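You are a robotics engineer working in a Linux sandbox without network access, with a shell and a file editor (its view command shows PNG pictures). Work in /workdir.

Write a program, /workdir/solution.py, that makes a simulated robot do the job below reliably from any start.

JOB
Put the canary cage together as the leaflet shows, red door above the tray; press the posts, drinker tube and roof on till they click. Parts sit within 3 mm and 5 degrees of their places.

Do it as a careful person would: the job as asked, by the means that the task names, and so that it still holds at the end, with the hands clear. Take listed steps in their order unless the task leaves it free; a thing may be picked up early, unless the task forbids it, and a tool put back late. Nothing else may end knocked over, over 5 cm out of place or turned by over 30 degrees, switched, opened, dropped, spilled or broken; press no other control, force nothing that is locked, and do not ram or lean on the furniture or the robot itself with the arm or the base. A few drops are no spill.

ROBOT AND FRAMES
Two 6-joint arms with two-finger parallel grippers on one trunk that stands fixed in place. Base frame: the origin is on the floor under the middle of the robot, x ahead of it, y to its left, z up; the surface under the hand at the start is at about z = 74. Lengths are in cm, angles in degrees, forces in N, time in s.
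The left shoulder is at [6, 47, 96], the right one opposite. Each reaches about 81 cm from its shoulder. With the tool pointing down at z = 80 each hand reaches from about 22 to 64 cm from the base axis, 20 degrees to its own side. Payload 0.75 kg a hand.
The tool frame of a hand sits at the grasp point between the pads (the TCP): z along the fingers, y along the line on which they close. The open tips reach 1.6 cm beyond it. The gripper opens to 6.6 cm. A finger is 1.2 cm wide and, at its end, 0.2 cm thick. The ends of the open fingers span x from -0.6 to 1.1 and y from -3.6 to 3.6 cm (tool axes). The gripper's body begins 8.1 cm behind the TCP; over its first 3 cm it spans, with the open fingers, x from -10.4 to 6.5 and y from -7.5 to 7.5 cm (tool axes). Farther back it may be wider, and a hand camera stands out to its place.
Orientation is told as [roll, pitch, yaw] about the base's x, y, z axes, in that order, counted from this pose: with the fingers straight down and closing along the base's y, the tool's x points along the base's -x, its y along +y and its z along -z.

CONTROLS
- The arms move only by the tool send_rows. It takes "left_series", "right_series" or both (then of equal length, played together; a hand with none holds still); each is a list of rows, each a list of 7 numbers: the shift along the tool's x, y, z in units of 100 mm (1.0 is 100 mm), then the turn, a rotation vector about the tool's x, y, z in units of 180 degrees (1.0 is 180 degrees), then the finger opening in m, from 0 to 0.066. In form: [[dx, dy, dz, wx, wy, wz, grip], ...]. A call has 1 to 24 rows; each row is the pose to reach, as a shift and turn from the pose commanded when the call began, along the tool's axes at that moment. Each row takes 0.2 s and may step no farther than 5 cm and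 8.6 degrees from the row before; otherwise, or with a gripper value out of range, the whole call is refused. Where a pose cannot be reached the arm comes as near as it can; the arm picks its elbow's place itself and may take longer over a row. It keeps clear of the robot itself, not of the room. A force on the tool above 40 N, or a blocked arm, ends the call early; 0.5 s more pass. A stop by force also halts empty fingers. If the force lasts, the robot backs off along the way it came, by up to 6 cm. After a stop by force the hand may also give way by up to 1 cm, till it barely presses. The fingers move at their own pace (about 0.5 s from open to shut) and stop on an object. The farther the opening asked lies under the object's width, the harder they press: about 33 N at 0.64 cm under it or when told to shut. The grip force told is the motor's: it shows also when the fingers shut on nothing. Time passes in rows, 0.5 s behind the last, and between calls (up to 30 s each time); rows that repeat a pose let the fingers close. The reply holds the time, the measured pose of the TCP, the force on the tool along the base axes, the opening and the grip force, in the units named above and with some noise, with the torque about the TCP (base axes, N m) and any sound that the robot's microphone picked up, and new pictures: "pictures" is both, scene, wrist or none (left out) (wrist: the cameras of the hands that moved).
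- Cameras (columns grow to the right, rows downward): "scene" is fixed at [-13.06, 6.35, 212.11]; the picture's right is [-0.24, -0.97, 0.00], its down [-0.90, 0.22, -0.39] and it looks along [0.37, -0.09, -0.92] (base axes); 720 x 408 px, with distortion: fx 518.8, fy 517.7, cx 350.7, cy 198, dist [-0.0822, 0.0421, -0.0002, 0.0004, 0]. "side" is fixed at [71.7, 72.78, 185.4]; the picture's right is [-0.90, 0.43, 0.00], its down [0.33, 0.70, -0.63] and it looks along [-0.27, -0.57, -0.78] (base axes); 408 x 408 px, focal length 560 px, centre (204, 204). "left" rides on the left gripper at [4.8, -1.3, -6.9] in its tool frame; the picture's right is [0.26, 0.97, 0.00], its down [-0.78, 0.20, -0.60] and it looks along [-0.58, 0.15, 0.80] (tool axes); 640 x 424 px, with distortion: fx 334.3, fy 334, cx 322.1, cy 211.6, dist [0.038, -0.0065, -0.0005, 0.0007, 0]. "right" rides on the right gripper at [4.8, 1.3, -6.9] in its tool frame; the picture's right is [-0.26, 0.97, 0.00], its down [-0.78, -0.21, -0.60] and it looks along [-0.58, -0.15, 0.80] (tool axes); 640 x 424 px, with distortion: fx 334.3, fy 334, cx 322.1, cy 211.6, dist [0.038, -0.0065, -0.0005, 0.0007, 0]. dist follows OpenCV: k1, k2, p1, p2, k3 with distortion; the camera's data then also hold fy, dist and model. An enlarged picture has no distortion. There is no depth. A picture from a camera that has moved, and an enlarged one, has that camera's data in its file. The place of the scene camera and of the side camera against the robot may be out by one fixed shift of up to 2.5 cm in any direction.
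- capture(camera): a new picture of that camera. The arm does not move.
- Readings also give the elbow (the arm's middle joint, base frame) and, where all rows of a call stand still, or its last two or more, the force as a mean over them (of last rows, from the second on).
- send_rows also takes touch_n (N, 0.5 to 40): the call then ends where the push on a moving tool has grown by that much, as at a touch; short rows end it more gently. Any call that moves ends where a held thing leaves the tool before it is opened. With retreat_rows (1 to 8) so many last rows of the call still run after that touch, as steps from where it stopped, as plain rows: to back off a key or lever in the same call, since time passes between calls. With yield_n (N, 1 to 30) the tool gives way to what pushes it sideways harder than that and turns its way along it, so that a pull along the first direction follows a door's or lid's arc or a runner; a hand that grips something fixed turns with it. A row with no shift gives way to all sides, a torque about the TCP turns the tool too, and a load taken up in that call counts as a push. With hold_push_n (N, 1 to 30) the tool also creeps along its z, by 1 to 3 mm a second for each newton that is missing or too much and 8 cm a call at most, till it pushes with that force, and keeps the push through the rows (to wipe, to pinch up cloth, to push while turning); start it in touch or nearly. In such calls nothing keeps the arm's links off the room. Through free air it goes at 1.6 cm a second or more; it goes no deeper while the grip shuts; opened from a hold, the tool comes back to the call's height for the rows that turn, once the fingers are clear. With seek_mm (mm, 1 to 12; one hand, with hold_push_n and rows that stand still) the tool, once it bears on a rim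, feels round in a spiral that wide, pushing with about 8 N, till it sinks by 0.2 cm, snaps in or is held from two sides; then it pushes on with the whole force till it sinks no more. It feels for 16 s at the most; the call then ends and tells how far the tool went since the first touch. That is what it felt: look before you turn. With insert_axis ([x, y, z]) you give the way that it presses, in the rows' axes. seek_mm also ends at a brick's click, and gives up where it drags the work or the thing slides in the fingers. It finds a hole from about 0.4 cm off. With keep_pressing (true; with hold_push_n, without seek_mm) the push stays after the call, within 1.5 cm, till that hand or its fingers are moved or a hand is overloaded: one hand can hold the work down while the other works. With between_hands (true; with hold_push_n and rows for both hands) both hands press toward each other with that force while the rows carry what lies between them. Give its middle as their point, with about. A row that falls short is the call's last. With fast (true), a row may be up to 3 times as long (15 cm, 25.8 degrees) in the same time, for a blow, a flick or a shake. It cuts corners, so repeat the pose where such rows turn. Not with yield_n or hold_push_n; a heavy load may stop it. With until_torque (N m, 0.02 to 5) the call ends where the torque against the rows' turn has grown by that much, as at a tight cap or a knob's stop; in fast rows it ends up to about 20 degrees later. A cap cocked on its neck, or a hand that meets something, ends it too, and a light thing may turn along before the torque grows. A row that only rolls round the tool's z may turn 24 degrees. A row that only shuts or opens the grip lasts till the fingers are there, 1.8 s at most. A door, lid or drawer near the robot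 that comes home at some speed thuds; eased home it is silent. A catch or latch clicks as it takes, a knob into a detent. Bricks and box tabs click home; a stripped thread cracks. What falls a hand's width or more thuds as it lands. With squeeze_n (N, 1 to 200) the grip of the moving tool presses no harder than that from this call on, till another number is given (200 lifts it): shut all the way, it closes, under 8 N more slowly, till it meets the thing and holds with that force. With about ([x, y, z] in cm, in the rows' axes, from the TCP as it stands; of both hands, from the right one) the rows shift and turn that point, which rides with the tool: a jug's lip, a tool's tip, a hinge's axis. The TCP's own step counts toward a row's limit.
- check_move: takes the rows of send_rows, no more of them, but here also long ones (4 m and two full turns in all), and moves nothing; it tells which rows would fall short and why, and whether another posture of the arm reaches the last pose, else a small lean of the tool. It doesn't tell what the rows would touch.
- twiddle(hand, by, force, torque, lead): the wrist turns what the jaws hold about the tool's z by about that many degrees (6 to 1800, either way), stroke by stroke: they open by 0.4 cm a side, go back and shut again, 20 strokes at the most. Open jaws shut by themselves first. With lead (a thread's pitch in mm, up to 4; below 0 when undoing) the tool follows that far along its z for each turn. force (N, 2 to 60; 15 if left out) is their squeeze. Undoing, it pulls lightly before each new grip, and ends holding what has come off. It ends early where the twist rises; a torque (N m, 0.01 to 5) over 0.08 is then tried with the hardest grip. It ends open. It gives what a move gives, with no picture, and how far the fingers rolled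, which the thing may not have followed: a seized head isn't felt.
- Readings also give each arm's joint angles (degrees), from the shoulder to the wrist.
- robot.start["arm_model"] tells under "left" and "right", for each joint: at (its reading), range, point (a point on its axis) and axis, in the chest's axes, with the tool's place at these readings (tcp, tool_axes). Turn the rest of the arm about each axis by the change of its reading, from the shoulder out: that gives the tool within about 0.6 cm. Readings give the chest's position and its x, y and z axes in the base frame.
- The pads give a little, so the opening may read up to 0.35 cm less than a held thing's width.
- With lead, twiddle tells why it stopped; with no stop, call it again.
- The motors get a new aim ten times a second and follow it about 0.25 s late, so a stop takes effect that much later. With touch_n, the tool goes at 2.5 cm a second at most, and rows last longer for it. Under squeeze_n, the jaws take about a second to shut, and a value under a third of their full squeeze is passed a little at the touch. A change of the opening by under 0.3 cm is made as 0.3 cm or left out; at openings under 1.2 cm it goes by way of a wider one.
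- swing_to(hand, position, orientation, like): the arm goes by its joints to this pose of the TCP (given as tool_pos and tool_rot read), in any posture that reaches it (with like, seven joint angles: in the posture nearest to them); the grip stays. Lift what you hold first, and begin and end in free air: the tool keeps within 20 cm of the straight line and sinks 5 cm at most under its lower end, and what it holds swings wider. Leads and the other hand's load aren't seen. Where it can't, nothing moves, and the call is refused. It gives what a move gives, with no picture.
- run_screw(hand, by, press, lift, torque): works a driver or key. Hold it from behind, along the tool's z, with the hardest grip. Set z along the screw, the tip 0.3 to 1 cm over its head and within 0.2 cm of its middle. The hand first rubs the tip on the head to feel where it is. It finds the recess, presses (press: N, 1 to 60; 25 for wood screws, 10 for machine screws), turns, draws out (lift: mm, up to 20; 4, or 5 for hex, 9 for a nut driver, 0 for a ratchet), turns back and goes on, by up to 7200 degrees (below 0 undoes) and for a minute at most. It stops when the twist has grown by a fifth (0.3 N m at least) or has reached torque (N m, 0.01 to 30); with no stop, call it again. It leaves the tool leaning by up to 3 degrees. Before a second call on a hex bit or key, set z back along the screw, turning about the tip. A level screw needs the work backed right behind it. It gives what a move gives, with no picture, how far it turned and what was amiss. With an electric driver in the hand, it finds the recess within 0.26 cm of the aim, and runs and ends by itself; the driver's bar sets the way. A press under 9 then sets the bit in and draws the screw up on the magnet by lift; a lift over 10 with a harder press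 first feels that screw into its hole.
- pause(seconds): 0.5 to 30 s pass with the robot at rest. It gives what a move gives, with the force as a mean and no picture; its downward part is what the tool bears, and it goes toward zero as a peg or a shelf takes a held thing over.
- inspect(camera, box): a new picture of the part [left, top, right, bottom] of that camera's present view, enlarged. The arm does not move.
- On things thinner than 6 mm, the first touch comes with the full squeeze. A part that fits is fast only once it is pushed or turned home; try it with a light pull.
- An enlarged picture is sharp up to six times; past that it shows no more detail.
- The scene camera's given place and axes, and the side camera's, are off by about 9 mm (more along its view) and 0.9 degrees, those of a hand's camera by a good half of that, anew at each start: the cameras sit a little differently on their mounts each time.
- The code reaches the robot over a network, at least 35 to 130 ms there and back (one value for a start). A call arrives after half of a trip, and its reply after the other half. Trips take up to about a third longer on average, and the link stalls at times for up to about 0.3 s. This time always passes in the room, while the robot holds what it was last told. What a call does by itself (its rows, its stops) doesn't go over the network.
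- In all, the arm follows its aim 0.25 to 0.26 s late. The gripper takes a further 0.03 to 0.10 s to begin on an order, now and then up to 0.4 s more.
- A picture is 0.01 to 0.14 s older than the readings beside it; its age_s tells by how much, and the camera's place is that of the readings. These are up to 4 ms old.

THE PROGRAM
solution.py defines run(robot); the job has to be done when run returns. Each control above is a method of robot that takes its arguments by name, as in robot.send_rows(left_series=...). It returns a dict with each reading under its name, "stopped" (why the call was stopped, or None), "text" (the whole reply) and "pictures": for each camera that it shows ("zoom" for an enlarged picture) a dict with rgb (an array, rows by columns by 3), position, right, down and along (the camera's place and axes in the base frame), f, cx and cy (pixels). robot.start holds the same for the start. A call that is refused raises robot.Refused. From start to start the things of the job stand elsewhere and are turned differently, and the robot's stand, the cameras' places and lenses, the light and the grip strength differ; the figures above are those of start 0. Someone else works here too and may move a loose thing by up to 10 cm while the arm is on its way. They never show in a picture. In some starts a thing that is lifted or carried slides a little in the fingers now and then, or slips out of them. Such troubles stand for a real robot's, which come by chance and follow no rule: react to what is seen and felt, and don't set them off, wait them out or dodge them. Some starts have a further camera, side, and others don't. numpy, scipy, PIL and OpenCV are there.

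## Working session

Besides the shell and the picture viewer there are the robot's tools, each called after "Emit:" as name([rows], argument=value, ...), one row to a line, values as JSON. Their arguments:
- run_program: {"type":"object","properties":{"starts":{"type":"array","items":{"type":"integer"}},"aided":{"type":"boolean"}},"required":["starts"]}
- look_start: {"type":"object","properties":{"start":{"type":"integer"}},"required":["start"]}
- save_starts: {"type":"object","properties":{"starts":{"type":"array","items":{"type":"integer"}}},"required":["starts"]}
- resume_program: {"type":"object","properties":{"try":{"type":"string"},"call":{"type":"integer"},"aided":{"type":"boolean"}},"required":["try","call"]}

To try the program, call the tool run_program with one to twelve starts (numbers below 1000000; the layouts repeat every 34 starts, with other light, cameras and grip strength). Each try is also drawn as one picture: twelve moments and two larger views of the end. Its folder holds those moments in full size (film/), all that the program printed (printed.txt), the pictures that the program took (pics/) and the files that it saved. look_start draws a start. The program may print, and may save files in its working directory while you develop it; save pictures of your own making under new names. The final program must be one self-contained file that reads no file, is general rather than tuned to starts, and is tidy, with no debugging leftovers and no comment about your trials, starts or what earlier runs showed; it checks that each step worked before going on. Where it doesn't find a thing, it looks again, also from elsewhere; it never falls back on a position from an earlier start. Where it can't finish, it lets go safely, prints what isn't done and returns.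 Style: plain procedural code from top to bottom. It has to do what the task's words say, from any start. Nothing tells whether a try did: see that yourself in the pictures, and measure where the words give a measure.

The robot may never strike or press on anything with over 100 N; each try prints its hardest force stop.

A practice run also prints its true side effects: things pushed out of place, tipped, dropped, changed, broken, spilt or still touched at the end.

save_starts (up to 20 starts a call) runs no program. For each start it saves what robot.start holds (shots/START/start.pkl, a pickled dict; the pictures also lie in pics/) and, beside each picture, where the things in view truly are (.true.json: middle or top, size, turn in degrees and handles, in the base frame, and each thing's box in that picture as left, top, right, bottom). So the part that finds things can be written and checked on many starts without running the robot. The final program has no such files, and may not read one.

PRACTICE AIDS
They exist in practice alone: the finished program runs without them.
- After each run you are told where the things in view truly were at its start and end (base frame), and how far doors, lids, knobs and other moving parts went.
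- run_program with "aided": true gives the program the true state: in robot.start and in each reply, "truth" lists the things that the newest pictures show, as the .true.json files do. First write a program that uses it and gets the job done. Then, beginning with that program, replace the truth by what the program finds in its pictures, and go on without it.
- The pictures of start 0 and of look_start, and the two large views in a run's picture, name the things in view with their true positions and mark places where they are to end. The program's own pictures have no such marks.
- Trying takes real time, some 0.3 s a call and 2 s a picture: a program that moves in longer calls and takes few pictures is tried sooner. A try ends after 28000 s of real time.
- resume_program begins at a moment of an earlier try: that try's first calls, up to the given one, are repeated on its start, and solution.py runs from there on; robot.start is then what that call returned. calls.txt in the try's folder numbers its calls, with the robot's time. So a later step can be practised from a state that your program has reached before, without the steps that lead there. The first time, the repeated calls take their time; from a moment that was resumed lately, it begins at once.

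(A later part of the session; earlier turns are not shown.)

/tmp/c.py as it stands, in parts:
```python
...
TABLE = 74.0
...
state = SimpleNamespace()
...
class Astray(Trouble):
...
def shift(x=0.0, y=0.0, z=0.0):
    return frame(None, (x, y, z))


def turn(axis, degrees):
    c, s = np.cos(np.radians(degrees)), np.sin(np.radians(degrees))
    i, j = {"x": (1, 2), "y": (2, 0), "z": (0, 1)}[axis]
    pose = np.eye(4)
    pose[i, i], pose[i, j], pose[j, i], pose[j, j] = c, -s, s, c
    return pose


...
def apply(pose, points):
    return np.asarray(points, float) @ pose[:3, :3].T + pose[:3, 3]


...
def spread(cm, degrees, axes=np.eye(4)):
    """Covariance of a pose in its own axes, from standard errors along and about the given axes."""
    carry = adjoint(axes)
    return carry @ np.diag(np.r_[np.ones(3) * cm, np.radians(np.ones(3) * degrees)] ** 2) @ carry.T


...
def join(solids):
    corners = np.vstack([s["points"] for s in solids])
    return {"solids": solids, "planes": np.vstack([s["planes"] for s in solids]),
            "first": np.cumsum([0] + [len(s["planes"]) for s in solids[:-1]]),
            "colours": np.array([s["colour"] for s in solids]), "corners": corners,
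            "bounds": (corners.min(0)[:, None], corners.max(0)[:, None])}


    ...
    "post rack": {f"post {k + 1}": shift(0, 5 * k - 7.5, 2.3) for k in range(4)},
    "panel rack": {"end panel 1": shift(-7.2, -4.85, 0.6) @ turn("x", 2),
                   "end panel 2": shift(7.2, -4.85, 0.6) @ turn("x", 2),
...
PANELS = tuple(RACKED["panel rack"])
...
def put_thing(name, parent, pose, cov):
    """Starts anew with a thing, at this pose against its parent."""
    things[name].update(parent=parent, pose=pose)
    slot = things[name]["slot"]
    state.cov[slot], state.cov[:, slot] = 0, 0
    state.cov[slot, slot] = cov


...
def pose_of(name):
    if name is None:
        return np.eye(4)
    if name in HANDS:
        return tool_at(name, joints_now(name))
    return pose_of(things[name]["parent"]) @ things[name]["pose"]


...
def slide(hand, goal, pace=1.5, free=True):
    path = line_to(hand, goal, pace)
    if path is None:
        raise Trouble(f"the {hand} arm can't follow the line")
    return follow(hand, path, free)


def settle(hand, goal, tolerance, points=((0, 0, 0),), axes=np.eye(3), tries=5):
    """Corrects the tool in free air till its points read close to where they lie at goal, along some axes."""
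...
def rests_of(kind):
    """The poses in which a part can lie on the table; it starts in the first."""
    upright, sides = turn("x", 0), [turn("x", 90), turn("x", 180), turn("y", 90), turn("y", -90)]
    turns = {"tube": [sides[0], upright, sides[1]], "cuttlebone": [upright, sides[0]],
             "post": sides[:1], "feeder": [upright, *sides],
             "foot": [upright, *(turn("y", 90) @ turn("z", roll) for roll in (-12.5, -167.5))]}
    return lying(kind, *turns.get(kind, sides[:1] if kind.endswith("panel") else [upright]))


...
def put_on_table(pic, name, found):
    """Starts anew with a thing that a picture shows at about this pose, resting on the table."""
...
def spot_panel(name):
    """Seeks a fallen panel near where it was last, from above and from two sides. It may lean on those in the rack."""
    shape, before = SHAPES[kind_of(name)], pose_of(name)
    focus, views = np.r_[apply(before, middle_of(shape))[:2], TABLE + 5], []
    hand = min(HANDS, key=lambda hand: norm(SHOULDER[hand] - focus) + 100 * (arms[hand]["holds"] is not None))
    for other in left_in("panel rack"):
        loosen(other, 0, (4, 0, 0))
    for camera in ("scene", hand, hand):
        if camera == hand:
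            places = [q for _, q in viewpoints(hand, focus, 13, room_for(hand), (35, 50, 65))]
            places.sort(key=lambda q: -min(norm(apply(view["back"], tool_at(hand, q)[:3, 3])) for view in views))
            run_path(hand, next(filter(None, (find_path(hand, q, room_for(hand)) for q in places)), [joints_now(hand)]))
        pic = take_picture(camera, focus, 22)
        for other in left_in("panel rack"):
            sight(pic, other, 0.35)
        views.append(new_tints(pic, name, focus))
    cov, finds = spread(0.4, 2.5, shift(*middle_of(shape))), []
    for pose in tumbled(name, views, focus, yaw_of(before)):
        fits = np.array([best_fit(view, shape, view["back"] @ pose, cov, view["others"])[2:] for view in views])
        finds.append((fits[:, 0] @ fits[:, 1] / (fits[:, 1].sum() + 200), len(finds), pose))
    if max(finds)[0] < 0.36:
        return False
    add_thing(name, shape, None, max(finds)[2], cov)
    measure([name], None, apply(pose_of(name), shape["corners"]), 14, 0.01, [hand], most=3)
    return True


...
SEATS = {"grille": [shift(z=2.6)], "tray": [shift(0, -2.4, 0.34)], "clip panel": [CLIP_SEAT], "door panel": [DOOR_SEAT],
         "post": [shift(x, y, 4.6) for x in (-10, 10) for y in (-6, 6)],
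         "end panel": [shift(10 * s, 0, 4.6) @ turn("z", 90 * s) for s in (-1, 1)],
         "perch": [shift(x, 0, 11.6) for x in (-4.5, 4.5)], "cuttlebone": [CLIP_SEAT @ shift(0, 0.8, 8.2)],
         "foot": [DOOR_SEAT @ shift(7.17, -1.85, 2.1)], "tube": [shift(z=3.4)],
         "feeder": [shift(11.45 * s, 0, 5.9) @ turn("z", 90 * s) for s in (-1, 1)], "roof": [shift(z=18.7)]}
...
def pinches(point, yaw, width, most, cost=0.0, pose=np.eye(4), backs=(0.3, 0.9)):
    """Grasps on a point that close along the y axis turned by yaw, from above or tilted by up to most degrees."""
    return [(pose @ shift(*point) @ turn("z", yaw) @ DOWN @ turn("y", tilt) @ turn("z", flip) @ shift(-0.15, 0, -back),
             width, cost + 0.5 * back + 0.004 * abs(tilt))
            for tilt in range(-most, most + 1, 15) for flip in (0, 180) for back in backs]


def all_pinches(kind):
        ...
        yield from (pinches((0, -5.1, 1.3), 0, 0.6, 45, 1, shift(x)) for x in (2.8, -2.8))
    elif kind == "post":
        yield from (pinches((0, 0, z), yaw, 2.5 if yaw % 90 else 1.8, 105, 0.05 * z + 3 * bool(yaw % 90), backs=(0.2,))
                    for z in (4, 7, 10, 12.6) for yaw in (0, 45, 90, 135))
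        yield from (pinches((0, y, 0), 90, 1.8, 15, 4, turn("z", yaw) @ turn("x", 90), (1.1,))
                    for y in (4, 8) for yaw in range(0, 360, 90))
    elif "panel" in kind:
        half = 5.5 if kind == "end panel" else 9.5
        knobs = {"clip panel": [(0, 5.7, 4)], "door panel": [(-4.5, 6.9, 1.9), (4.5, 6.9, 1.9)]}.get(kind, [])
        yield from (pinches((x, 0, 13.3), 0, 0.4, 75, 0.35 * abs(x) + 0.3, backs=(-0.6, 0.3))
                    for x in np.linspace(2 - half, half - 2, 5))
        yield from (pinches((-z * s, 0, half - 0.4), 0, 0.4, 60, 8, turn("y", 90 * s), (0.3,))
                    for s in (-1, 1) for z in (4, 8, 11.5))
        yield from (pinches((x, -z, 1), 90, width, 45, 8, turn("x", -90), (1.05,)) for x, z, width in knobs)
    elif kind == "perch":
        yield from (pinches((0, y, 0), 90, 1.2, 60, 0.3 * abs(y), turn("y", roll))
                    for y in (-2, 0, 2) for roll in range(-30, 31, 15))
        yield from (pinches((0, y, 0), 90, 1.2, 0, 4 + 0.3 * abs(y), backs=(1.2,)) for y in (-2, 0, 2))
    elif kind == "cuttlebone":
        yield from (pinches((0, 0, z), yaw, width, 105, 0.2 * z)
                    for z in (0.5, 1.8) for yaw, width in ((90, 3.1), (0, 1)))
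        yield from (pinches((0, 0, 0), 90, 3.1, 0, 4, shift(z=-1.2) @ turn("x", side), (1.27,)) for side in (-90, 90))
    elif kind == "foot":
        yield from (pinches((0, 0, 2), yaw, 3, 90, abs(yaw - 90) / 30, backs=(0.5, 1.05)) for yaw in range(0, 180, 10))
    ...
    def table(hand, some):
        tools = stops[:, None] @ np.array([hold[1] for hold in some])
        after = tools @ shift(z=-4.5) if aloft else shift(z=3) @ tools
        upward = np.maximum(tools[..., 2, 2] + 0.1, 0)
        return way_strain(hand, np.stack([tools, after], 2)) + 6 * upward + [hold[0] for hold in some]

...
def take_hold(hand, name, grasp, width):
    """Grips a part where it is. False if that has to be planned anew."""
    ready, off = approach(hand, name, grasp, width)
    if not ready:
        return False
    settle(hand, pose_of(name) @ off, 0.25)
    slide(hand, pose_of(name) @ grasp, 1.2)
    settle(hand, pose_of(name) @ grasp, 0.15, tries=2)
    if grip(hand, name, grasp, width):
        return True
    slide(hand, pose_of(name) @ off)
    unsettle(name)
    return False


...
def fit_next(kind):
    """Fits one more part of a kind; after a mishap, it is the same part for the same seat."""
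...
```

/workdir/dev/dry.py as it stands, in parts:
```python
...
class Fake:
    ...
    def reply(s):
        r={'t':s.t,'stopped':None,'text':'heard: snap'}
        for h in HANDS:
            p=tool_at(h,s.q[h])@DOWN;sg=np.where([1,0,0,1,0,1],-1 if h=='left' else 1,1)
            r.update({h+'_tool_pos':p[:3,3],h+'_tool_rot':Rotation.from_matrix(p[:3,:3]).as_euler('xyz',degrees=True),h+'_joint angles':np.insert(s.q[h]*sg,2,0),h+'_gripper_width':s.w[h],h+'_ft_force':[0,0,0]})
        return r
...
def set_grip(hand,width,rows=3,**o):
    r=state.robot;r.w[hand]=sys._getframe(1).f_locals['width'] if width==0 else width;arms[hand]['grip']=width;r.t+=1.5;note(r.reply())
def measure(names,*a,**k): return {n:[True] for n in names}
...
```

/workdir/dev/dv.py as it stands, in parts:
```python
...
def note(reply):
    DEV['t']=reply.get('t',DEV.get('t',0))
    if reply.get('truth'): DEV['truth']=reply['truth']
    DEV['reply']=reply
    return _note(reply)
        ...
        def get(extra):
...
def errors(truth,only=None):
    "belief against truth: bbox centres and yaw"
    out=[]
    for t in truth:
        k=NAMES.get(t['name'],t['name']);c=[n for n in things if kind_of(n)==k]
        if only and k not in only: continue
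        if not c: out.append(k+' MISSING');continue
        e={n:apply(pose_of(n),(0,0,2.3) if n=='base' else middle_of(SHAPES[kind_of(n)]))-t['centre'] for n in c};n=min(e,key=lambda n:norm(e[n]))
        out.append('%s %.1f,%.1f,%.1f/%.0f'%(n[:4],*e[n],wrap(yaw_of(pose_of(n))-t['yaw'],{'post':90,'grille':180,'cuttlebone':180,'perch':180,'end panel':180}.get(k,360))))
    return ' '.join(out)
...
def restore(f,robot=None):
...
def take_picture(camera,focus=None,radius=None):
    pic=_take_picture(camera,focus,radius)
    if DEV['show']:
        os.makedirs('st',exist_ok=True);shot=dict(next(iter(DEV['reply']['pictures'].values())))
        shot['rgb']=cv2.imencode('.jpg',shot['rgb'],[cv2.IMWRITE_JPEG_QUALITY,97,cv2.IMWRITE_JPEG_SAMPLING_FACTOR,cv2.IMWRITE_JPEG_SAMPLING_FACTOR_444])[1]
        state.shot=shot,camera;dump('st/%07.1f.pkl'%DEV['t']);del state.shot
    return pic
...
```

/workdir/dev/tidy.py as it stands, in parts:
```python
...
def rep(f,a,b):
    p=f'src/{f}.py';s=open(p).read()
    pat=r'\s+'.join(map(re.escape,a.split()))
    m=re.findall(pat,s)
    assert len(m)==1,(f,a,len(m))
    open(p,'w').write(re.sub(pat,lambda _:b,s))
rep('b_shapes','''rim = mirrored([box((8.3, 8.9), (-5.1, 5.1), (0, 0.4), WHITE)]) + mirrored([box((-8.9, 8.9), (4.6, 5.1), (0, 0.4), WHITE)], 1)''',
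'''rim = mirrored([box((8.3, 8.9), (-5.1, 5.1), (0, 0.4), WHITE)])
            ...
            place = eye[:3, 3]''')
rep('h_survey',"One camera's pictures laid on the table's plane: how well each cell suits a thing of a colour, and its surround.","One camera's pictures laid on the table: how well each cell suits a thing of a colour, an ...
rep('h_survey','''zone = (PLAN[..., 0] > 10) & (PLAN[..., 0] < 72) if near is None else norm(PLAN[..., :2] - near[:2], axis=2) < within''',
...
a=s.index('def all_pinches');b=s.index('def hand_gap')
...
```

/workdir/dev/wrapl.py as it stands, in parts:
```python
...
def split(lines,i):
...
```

```bash
cd /workdir/dev; sed -n 160,200p dv.py; cat > t13.py <<'EOF'
exec(open('tidy.py').read().split("rep('b_shapes'")[0])
rep('l_seat','''arms[hand]["grip"] = 0.0 go_to''','''set_grip(hand, 0, 1)
    go_to''')
rep('j_hands','''arms[hand]["grip"] = min(opening, 6.6) go_to''','''set_grip(hand, opening, 1)
    go_to''')
rep('i_plan','''yield from (pinches((x, -z, 1), 90, width, 45, 8, turn("x", -90), (1.05,)) for x, z, width in knobs)''',
'''yield from (pinches((x, -z, 1), 90, width, 45, 8, turn("x", -90), (1.05,)) for x, z, width in knobs)
        yield from (pinches((x, 0, 0), 90, width, 0, 10, shift(z=z) @ turn("x", side), (1.57,))
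                    for x, z, width in jambs for side in (-90, 90))''')
rep('i_plan','''(4.5, 6.9, 1.9)]}.get(kind, [])''','''(4.5, 6.9, 1.9)]}.get(kind, [])
        jambs = {"end panel": [(-3.7, 7.1, 3.6), (3.7, 7.1, 3.6)], "door panel": [(8.84, 6.35, 1.32)]}.get(kind, [])''')
rep('h_survey','''"post": sides[:1], "feeder": [upright, *sides],''','''"post": sides[:1], "feeder": [upright, *sides], "end panel": [sides[0], turn("x", -90)],''')
rep('h_survey','''measure([name], None, apply(pose_of(name), shape["corners"]), 14, 0.01, [hand], most=3)''','''measure([name], None, apply(pose_of(name), shape["corners"]), 14, 0.01, [hand], most=3)
    if apply(pose_of(name), shape["corners"])[:, 2].max() < TABLE + 1.1:
        put_on_table(take_picture(hand, focus, 22), name, pose_of(name))''')
rep('j_hands','''settle(hand, pose_of(name) @ grasp, 0.15, tries=2) if grip''','''settle(hand, pose_of(name) @ grasp, 0.15, tries=2)
    if name in PANELS and (pose_of(name) @ grasp)[2, 3] < TABLE + 2:
        slide(hand, shift(z=-0.45) @ pose_of(name) @ grasp, 0.2, free=False)
    if grip''')
rep('j_hands','''"""Grips a part where it is. False if that has to be planned anew."""''','''"""Grips a part where it is; for a flat panel, the tips go down to the table. False if a new plan is needed."""''')
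EOF
python t13.py; python build.py /tmp/c.py; cat > t14.py <<'EOF'
import dry,dv
from dv import *
for x,y,yaw,side in ((30.6,41.6,-110,90),(30.6,41.6,70,-90),(33,22,0,90),(40,48,40,90),(27,30,160,-90),(56,40,100,90),(33,-45,100,90)):
    restore('dry/0_12.pkl');state.robot=dry.Fake();note(state.robot.reply());state.barred=[]
    n='end panel 1';put_thing(n,None,shift(x,y,74)@turn('z',yaw)@rests_of('end panel')[side<0],spread(.1,.5))
    t0=time.time();L=[];dv.log=lambda *a:L.append(a) if a[0] in('plan','grip') else None
    try: state.task=(n,SEATS['end panel'][0]);fit_next('end panel');r='ok'
    except Trouble as e: r=str(e)
    print(x,y,yaw,r,'%.0f s'%(time.time()-t0),[(a[1],a[3]) if a[0]=='grip' else round(float(a[2]['cost']),1) for a in L])
EOF
timeout 400 python t14.py 2>&1 | tail
```

```text
    if 'drops' not in DEV: DEV['drops']=list(json.load(open('/workdir/dev/drops.json')).get(os.getcwd().split('start')[-1],[]))
    if tag.startswith('held ') and kind_of(tag[5:]) in DEV['drops']:
        name=tag[5:];DEV['drops'].remove(kind_of(name));hand=holder_of(name)
        if pose_of(hand)[2,3]>TABLE+22: return
        log('FORCED DROP',name);slide(hand,shift(0.4,0.3,1.5)@pose_of(hand));set_grip(hand,arms[hand]['span']+1,2);set_grip(hand,0,3)
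_checkpoint2=checkpoint
def checkpoint(tag):
    "'~' fakes an unseen slide of every held part; '^kind' sets that part aside once"
    _checkpoint2(tag)
    if not tag.startswith('held '): return
    name=tag[5:]
    if '^'+kind_of(name) in DEV['drops']:
        DEV['drops'].remove('^'+kind_of(name));log('FORCED ASIDE',name);set_aside(name);raise Trouble('forced')
    if '~' in DEV['drops'] and name not in DEV.setdefault('faked',[]):
        DEV['faked'].append(name);r=np.random.default_rng(len(DEV['faked']));up=r.uniform(.5,1.1);T=things[name];R=pose_of(name)[:3,:3]
        T['pose']=turn('y',r.normal()*2)@T['pose']@shift(*R.T@[0,0,up]);log('FAKE SLIDE',name,'%.2f'%up)
_checkpoint3=checkpoint
def checkpoint(tag):
    "'kind@x,y,z' moves the held part by that much and drops it"
    _checkpoint3(tag)
    for d in [d for d in DEV['drops'] if '@' in d and tag.startswith('held '+d.split('@')[0])][:1]:
        DEV['drops'].remove(d);name=tag[5:];hand=holder_of(name);x,y,z=map(float,d.split('@')[1].split(','));log('FORCED DROP',d)
        slide(hand,shift(z=z)@pose_of(hand),0.5);slide(hand,shift(x,y)@pose_of(hand),0.5);set_grip(hand,arms[hand]['span']+2,2);slide(hand,shift(z=4)@pose_of(hand),2);set_grip(hand,0,3)
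unused top: set()
2988 lines, longest 120
30.6 41.6 -110 the arms can't bring the end panel to its place 1 s [inf]
Traceback (most recent call last):
  File "/workdir/dev/t14.py", line 5, in <module>
    n='end panel 1';put_thing(n,None,shift(x,y,74)@turn('z',yaw)@rests_of('end panel')[side<0],spread(.1,.5))
                                                                 ~~~~~~~~~~~~~~~~~~~~~^^^^^^^^
IndexError: list index out of rangeTraceback (most recent call last):
  File "/workdir/dev/t13.py", line 1, in <module>
    exec(open('tidy.py').read().split("rep('b_shapes'")[0])
         ~~~~^^^^^^^^^^^
FileNotFoundError: [Errno 2] No such file or directory: 'tidy.py'
```

```bash
cd /workdir/dev; cat t13.py; echo ------; cat t14.py; ls src; cmp ../solution.py built_046.py && echo same
```

```text
exec(open('tidy.py').read().split("rep('b_shapes'")[0])
rep('l_seat','''arms[hand]["grip"] = 0.0 go_to''','''set_grip(hand, 0, 1)
    go_to''')
rep('j_hands','''arms[hand]["grip"] = min(opening, 6.6) go_to''','''set_grip(hand, opening, 1)
    go_to''')
rep('i_plan','''yield from (pinches((x, -z, 1), 90, width, 45, 8, turn("x", -90), (1.05,)) for x, z, width in knobs)''',
'''yield from (pinches((x, -z, 1), 90, width, 45, 8, turn("x", -90), (1.05,)) for x, z, width in knobs)
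        yield from (pinches((x, 0, 0), 90, width, 0, 10, shift(z=z) @ turn("x", side), (1.57,))
                    for x, z, width in jambs for side in (-90, 90))''')
rep('i_plan','''(4.5, 6.9, 1.9)]}.get(kind, [])''','''(4.5, 6.9, 1.9)]}.get(kind, [])
        jambs = {"end panel": [(-3.7, 7.1, 3.6), (3.7, 7.1, 3.6)], "door panel": [(8.84, 6.35, 1.32)]}.get(kind, [])''')
rep('h_survey','''"post": sides[:1], "feeder": [upright, *sides],''','''"post": sides[:1], "feeder": [upright, *sides], "end panel": [sides[0], turn("x", -90)],''')
rep('h_survey','''measure([name], None, apply(pose_of(name), shape["corners"]), 14, 0.01, [hand], most=3)''','''measure([name], None, apply(pose_of(name), shape["corners"]), 14, 0.01, [hand], most=3)
    if apply(pose_of(name), shape["corners"])[:, 2].max() < TABLE + 1.1:
        put_on_table(take_picture(hand, focus, 22), name, pose_of(name))''')
rep('j_hands','''settle(hand, pose_of(name) @ grasp, 0.15, tries=2) if grip''','''settle(hand, pose_of(name) @ grasp, 0.15, tries=2)
    if name in PANELS and (pose_of(name) @ grasp)[2, 3] < TABLE + 2:
        slide(hand, shift(z=-0.45) @ pose_of(name) @ grasp, 0.2, free=False)
    if grip''')
rep('j_hands','''"""Grips a part where it is. False if that has to be planned anew."""''','''"""Grips a part where it is; for a flat panel, the tips go down to the table. False if a new plan is needed."""''')
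------
import dry,dv
from dv import *
for x,y,yaw,side in ((30.6,41.6,-110,90),(30.6,41.6,70,-90),(33,22,0,90),(40,48,40,90),(27,30,160,-90),(56,40,100,90),(33,-45,100,90)):
    restore('dry/0_12.pkl');state.robot=dry.Fake();note(state.robot.reply());state.barred=[]
    n='end panel 1';put_thing(n,None,shift(x,y,74)@turn('z',yaw)@rests_of('end panel')[side<0],spread(.1,.5))
    t0=time.time();L=[];dv.log=lambda *a:L.append(a) if a[0] in('plan','grip') else None
    try: state.task=(n,SEATS['end panel'][0]);fit_next('end panel');r='ok'
    except Trouble as e: r=str(e)
    print(x,y,yaw,r,'%.0f s'%(time.time()-t0),[(a[1],a[3]) if a[0]=='grip' else round(float(a[2]['cost']),1) for a in L])
a_geom.py
b_shapes.py
c_vision.py
d_arm.py
e_belief.py
f_motion.py
g_look.py
h_survey.py
i_plan.py
j_hands.py
k_sites.py
l_seat.py
m_run.py
same
```

```bash
cd /workdir/dev; cp -r src src_bak_046; python - <<'E'
s=open('t13.py').read().split('\n',1)[1]
head='''import re
def rep(f,a,b):
    p=f'src/{f}.py';s=open(p).read();pat=r'\\s+'.join(map(re.escape,a.split()))
    assert len(re.findall(pat,s))==1,(f,a);open(p,'w').write(re.sub(pat,lambda _:b,s))
'''
open('rep.py','w').write(head)
open('t13.py','w').write(head+s)
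E
python t13.py && diff -r src_bak_046 src; python build.py /tmp/c.py; cat src/j_hands.py
```

```text
diff -r src_bak_046/h_survey.py src/h_survey.py
35c35
<              "post": sides[:1], "feeder": [upright, *sides],
---
>              "post": sides[:1], "feeder": [upright, *sides], "end panel": [sides[0], turn("x", -90)],
306a307,308
>     if apply(pose_of(name), shape["corners"])[:, 2].max() < TABLE + 1.1:
>         put_on_table(take_picture(hand, focus, 22), name, pose_of(name))
diff -r src_bak_046/i_plan.py src/i_plan.py
67a68
>         jambs = {"end panel": [(-3.7, 7.1, 3.6), (3.7, 7.1, 3.6)], "door panel": [(8.84, 6.35, 1.32)]}.get(kind, [])
72a74,75
>         yield from (pinches((x, 0, 0), 90, width, 0, 10, shift(z=z) @ turn("x", side), (1.57,))
>                     for x, z, width in jambs for side in (-90, 90))
diff -r src_bak_046/j_hands.py src/j_hands.py
46c46
<     arms[hand]["grip"] = min(opening, 6.6)
---
>     set_grip(hand, opening, 1)
94c94
<     """Grips a part where it is. False if that has to be planned anew."""
---
>     """Grips a part where it is; for a flat panel, the tips go down to the table. False if a new plan is needed."""
100a101,102
>     if name in PANELS and (pose_of(name) @ grasp)[2, 3] < TABLE + 2:
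>         slide(hand, shift(z=-0.45) @ pose_of(name) @ grasp, 0.2, free=False)
diff -r src_bak_046/l_seat.py src/l_seat.py
127c127
<     arms[hand]["grip"] = 0.0
---
>     set_grip(hand, 0, 1)
unused top: set()
2995 lines, longest 120


# ---------------------------------------------------------------- taking up, passing on and putting down

def centre_of(name):
    return apply(pose_of(name), middle_of(SHAPES[kind_of(name)]))


def size_of(name):
    return radius_of(SHAPES[kind_of(name)]) + 1.5


def glance(camera, name, least=0.45, wary=False):
    return sight(take_picture(camera, centre_of(name), size_of(name)), name, least, wary=wary)


def go_to(hand, pose):
    q = joints_for(hand, pose)
    if q is None:
        raise Trouble(f"a place is out of the {hand} arm's reach")
    travel(hand, q)


def find_again(name, hand):
    """Seeks a thing that doesn't show: from where the hand stands, and else all over the table.

    If it turns up in its old place, it only shows faintly from here, and less is asked of the next looks."""
    rack = things[name]["parent"]
    sought = rack if rack in RACKED and not glance(hand, rack) else name
    before = pose_of(name)
    forget(sought)
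    if not spot([take_picture(hand)], sought, pose_of(sought)[:3, 3], 13):
        find(sought)
    if gap(before, pose_of(name))[0] < 1.5:
        state.faint.add(name)


def approach(hand, name, grasp, width):
    """Brings the open hand before a part and makes sure of where that is. False if the plan no longer fits."""
    pose, room = pose_of(name), close_room(hand, centre_of(name), name)
    roomy = (w for w in (width + 2.2, width + 1.7) if w < 6.6 and way_cost(hand, [pose @ grasp], w, room) < 1)
    opening = next(roomy, width + 1.2)
    off = inv(pose) @ way_off(hand, pose @ grasp, opening, room)[1]
    far = blend(grasp, off, 1.8)
    reserve(hand, pose @ np.array([far, grasp]))
    set_grip(hand, opening, 1)
    go_to(hand, pose @ (far if way_cost(hand, [pose @ far], opening, room) < 1 else off))
    seen = glance(hand, name)
    if gap(pose, pose_of(name))[1] > 30:
        return False, off
    if not seen:
        unsettle(name)
    spots = [(pose_of(name) @ grasp)[:3, 3]]
    axes = np.diag([0.7, 1, 0.7]) @ (pose_of(name) @ grasp)[:3, :3].T
    slide(hand, pose_of(name) @ off)
    movers = [OTHER[hand]] if arms[OTHER[hand]]["holds"] is None else []
    looks = measure([name], hand, spots, size_of(name), 0.16, movers, axes, 3)[name]
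    seen = any(looks) or seen and glance(hand, name, 0.3) is not False
    if not seen and holder_of(name) is None:
        find_again(name, hand)
    elif not seen:
        raise Astray(name)
    room = close_room(hand, centre_of(name), name)
    return gap(pose, pose_of(name))[0] < 1.5 and gap(pose, pose_of(name))[1] < 12 and seen \
        and way_cost(hand, [pose_of(name) @ grasp], width + 1.0, {**room, "tight": 0}) < np.inf, off


def grip(hand, name, grasp, width):
    """Shuts the fingers on a part; their pads centre it and turn it to their faces."""
    off = untwist(inv(pose_of(hand)) @ pose_of(name) @ grasp)
    set_grip(hand, 0, 2)
    log("grip", hand, name, "width %.2f of %.2f" % (arms[hand]["width"], width), "off", off * [1, 1, 1, 57, 57, 57])
    if not max(width - 0.6, 0.35 * width) < arms[hand]["width"] < width + 0.45:
        set_grip(hand, width + 1.2)
        return False
    cov = spread((0.15, 0.06, 0.15), (0.7, 2, 0.7), grasp) + spread(0, (0, 0, 4 * (name in ("foot", "cuttlebone"))))
    put_thing(name, hand, twist(off * [1, 0, 1, 0, 1, 0]) @ inv(grasp), cov)
    arms[hand].update(holds=name, span=width)
    return True


def let_go(hand, name):
    """Opens the fingers and draws the hand back from a part."""
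    arm, room = arms[hand], {**close_room(hand, pose_of(hand)[:3, 3], name), "tight": -0.3}
    roomy = (w for w in (arm["span"] + 1.6, arm["span"] + 1.1) if way_cost(hand, [pose_of(hand)], w, room) < 1)
    opening = next(roomy, arm["span"] + 0.7)
    set_grip(hand, opening, 2)
    arm["holds"] = None
    slide(hand, way_off(hand, pose_of(hand), opening, room)[1], 1.2, free=False)
    arm["needs"] = []


def take_hold(hand, name, grasp, width):
    """Grips a part where it is; for a flat panel, the tips go down to the table. False if a new plan is needed."""
    ready, off = approach(hand, name, grasp, width)
    if not ready:
        return False
    settle(hand, pose_of(name) @ off, 0.25)
    slide(hand, pose_of(name) @ grasp, 1.2)
    settle(hand, pose_of(name) @ grasp, 0.15, tries=2)
    if name in PANELS and (pose_of(name) @ grasp)[2, 3] < TABLE + 2:
        slide(hand, shift(z=-0.45) @ pose_of(name) @ grasp, 0.2, free=False)
    if grip(hand, name, grasp, width):
        return True
    slide(hand, pose_of(name) @ off)
    unsettle(name)
    return False


def pick(hand, name, grasp, width):
    """Takes a part up, or from the other hand. False if that has to be planned anew."""
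    giver = things[name]["parent"]
    if not take_hold(hand, name, grasp, width):
        return False
    if giver in HANDS:
        let_go(giver, name)
    else:
        if giver in things:
            loosen(giver, (0.1, 0.1, 0), (0, 0, 0.4))
        slide(hand, lift_of(name, pose_of(name)) @ inv(things[name]["pose"]), 1.0, free=False)
    arms[hand]["needs"] = []
    glance(hand, name)
    return True


def put_down(hand, name, pose):
    """Sets the held part on the table, or on the grille."""
    back = inv(things[name]["pose"])
    reserve(hand, [lift_of(name, pose) @ back, pose @ back])
    go_to(hand, lift_of(name, pose) @ back)
    slide(hand, shift(z=0.6) @ pose @ back)
    slide(hand, shift(z=-0.25) @ pose @ back, 0.3, free=False)
    rest = max(rests_of(kind_of(name)), key=lambda rest: rest[2, :3] @ pose[2, :3])
    put_thing(name, None, shift(*(pose_of(name) - pose)[:2, 3]) @ pose,
              spread((0.4, 0.4, 0.04), (0.15, 0.15, 3), inv(rest)))
    let_go(hand, name)
    on_grille = apply(pose, SHAPES[kind_of(name)]["corners"])[:, 2].min() > TABLE + 1
    if glance(hand, name) is False and not on_grille and not glance("scene", name):
        find_again(name, hand)


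def fetch(name, routes, against="base"):
    """Gets a part into a hand so that it can go along one of the routes, and gives the hand and that route.

    Without routes, the part is only set aside."""
    stops = 0
    for _ in range(9):
        plan = plan_for(name, None if routes is None else pose_of(against) @ routes,
                        9.0 + 8 * stops + 3 * (holder_of(name) is not None))
        log("plan", name, {k: np.round(v[:3, 3], 1) if k == "stop" else round(float(v[0]), 1) if "hold" in k else v for k, v in plan.items()})
        if plan["cost"] == np.inf:
            raise OutOfReach(name)
        hand = plan["hand"]
        if holder_of(name) != hand:
            pick(hand, name, *plan["hold"][1:])
        elif "stop" not in plan:
            return hand, routes[plan["route"]]
        elif plan["stop"][2, 3] < TABLE + 10:
            put_down(hand, name, plan["stop"])
            if routes is None:
                return None
            stops += 1
        else:
            park(OTHER[hand])
            go_to(hand, plan["stop"] @ plan["hold"][1])
            stops += pick(OTHER[hand], name, *plan["new hold"][1:])
    raise Trouble(f"the {kind_of(name)} could not be taken up")


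def lay_down(hand):
    """Lowers what a hand holds, just as it is, over a bare spot of the table and lets go of it there."""
    name, load = arms[hand]["holds"], load_of(hand)
    low = apply(DOWN, np.vstack([load, hand_shape(6.6)["corners"]]))[:, 2].min()
    for spot in nearest(bare_spots(name), 35, 0.6 * SHOULDER[hand][1]):
        tool = shift(*spot + (0, 0, 0.1 - low)) @ DOWN
        if way_cost(hand, [tool, shift(z=4) @ tool], 6.6, close_room(hand, spot, name)) < 1:
            go_to(hand, shift(z=4) @ tool)
            slide(hand, tool, 0.5, free=False)
            lose(name)
            return let_go(hand, name)
    raise Trouble(f"there is no room to put the {kind_of(name)} down")


def empty_hands():
    for hand in HANDS:
        if arms[hand]["holds"] and not has_lost(hand):
            try:
                set_aside(arms[hand]["holds"])
            except OutOfReach:
                lay_down(hand)
```

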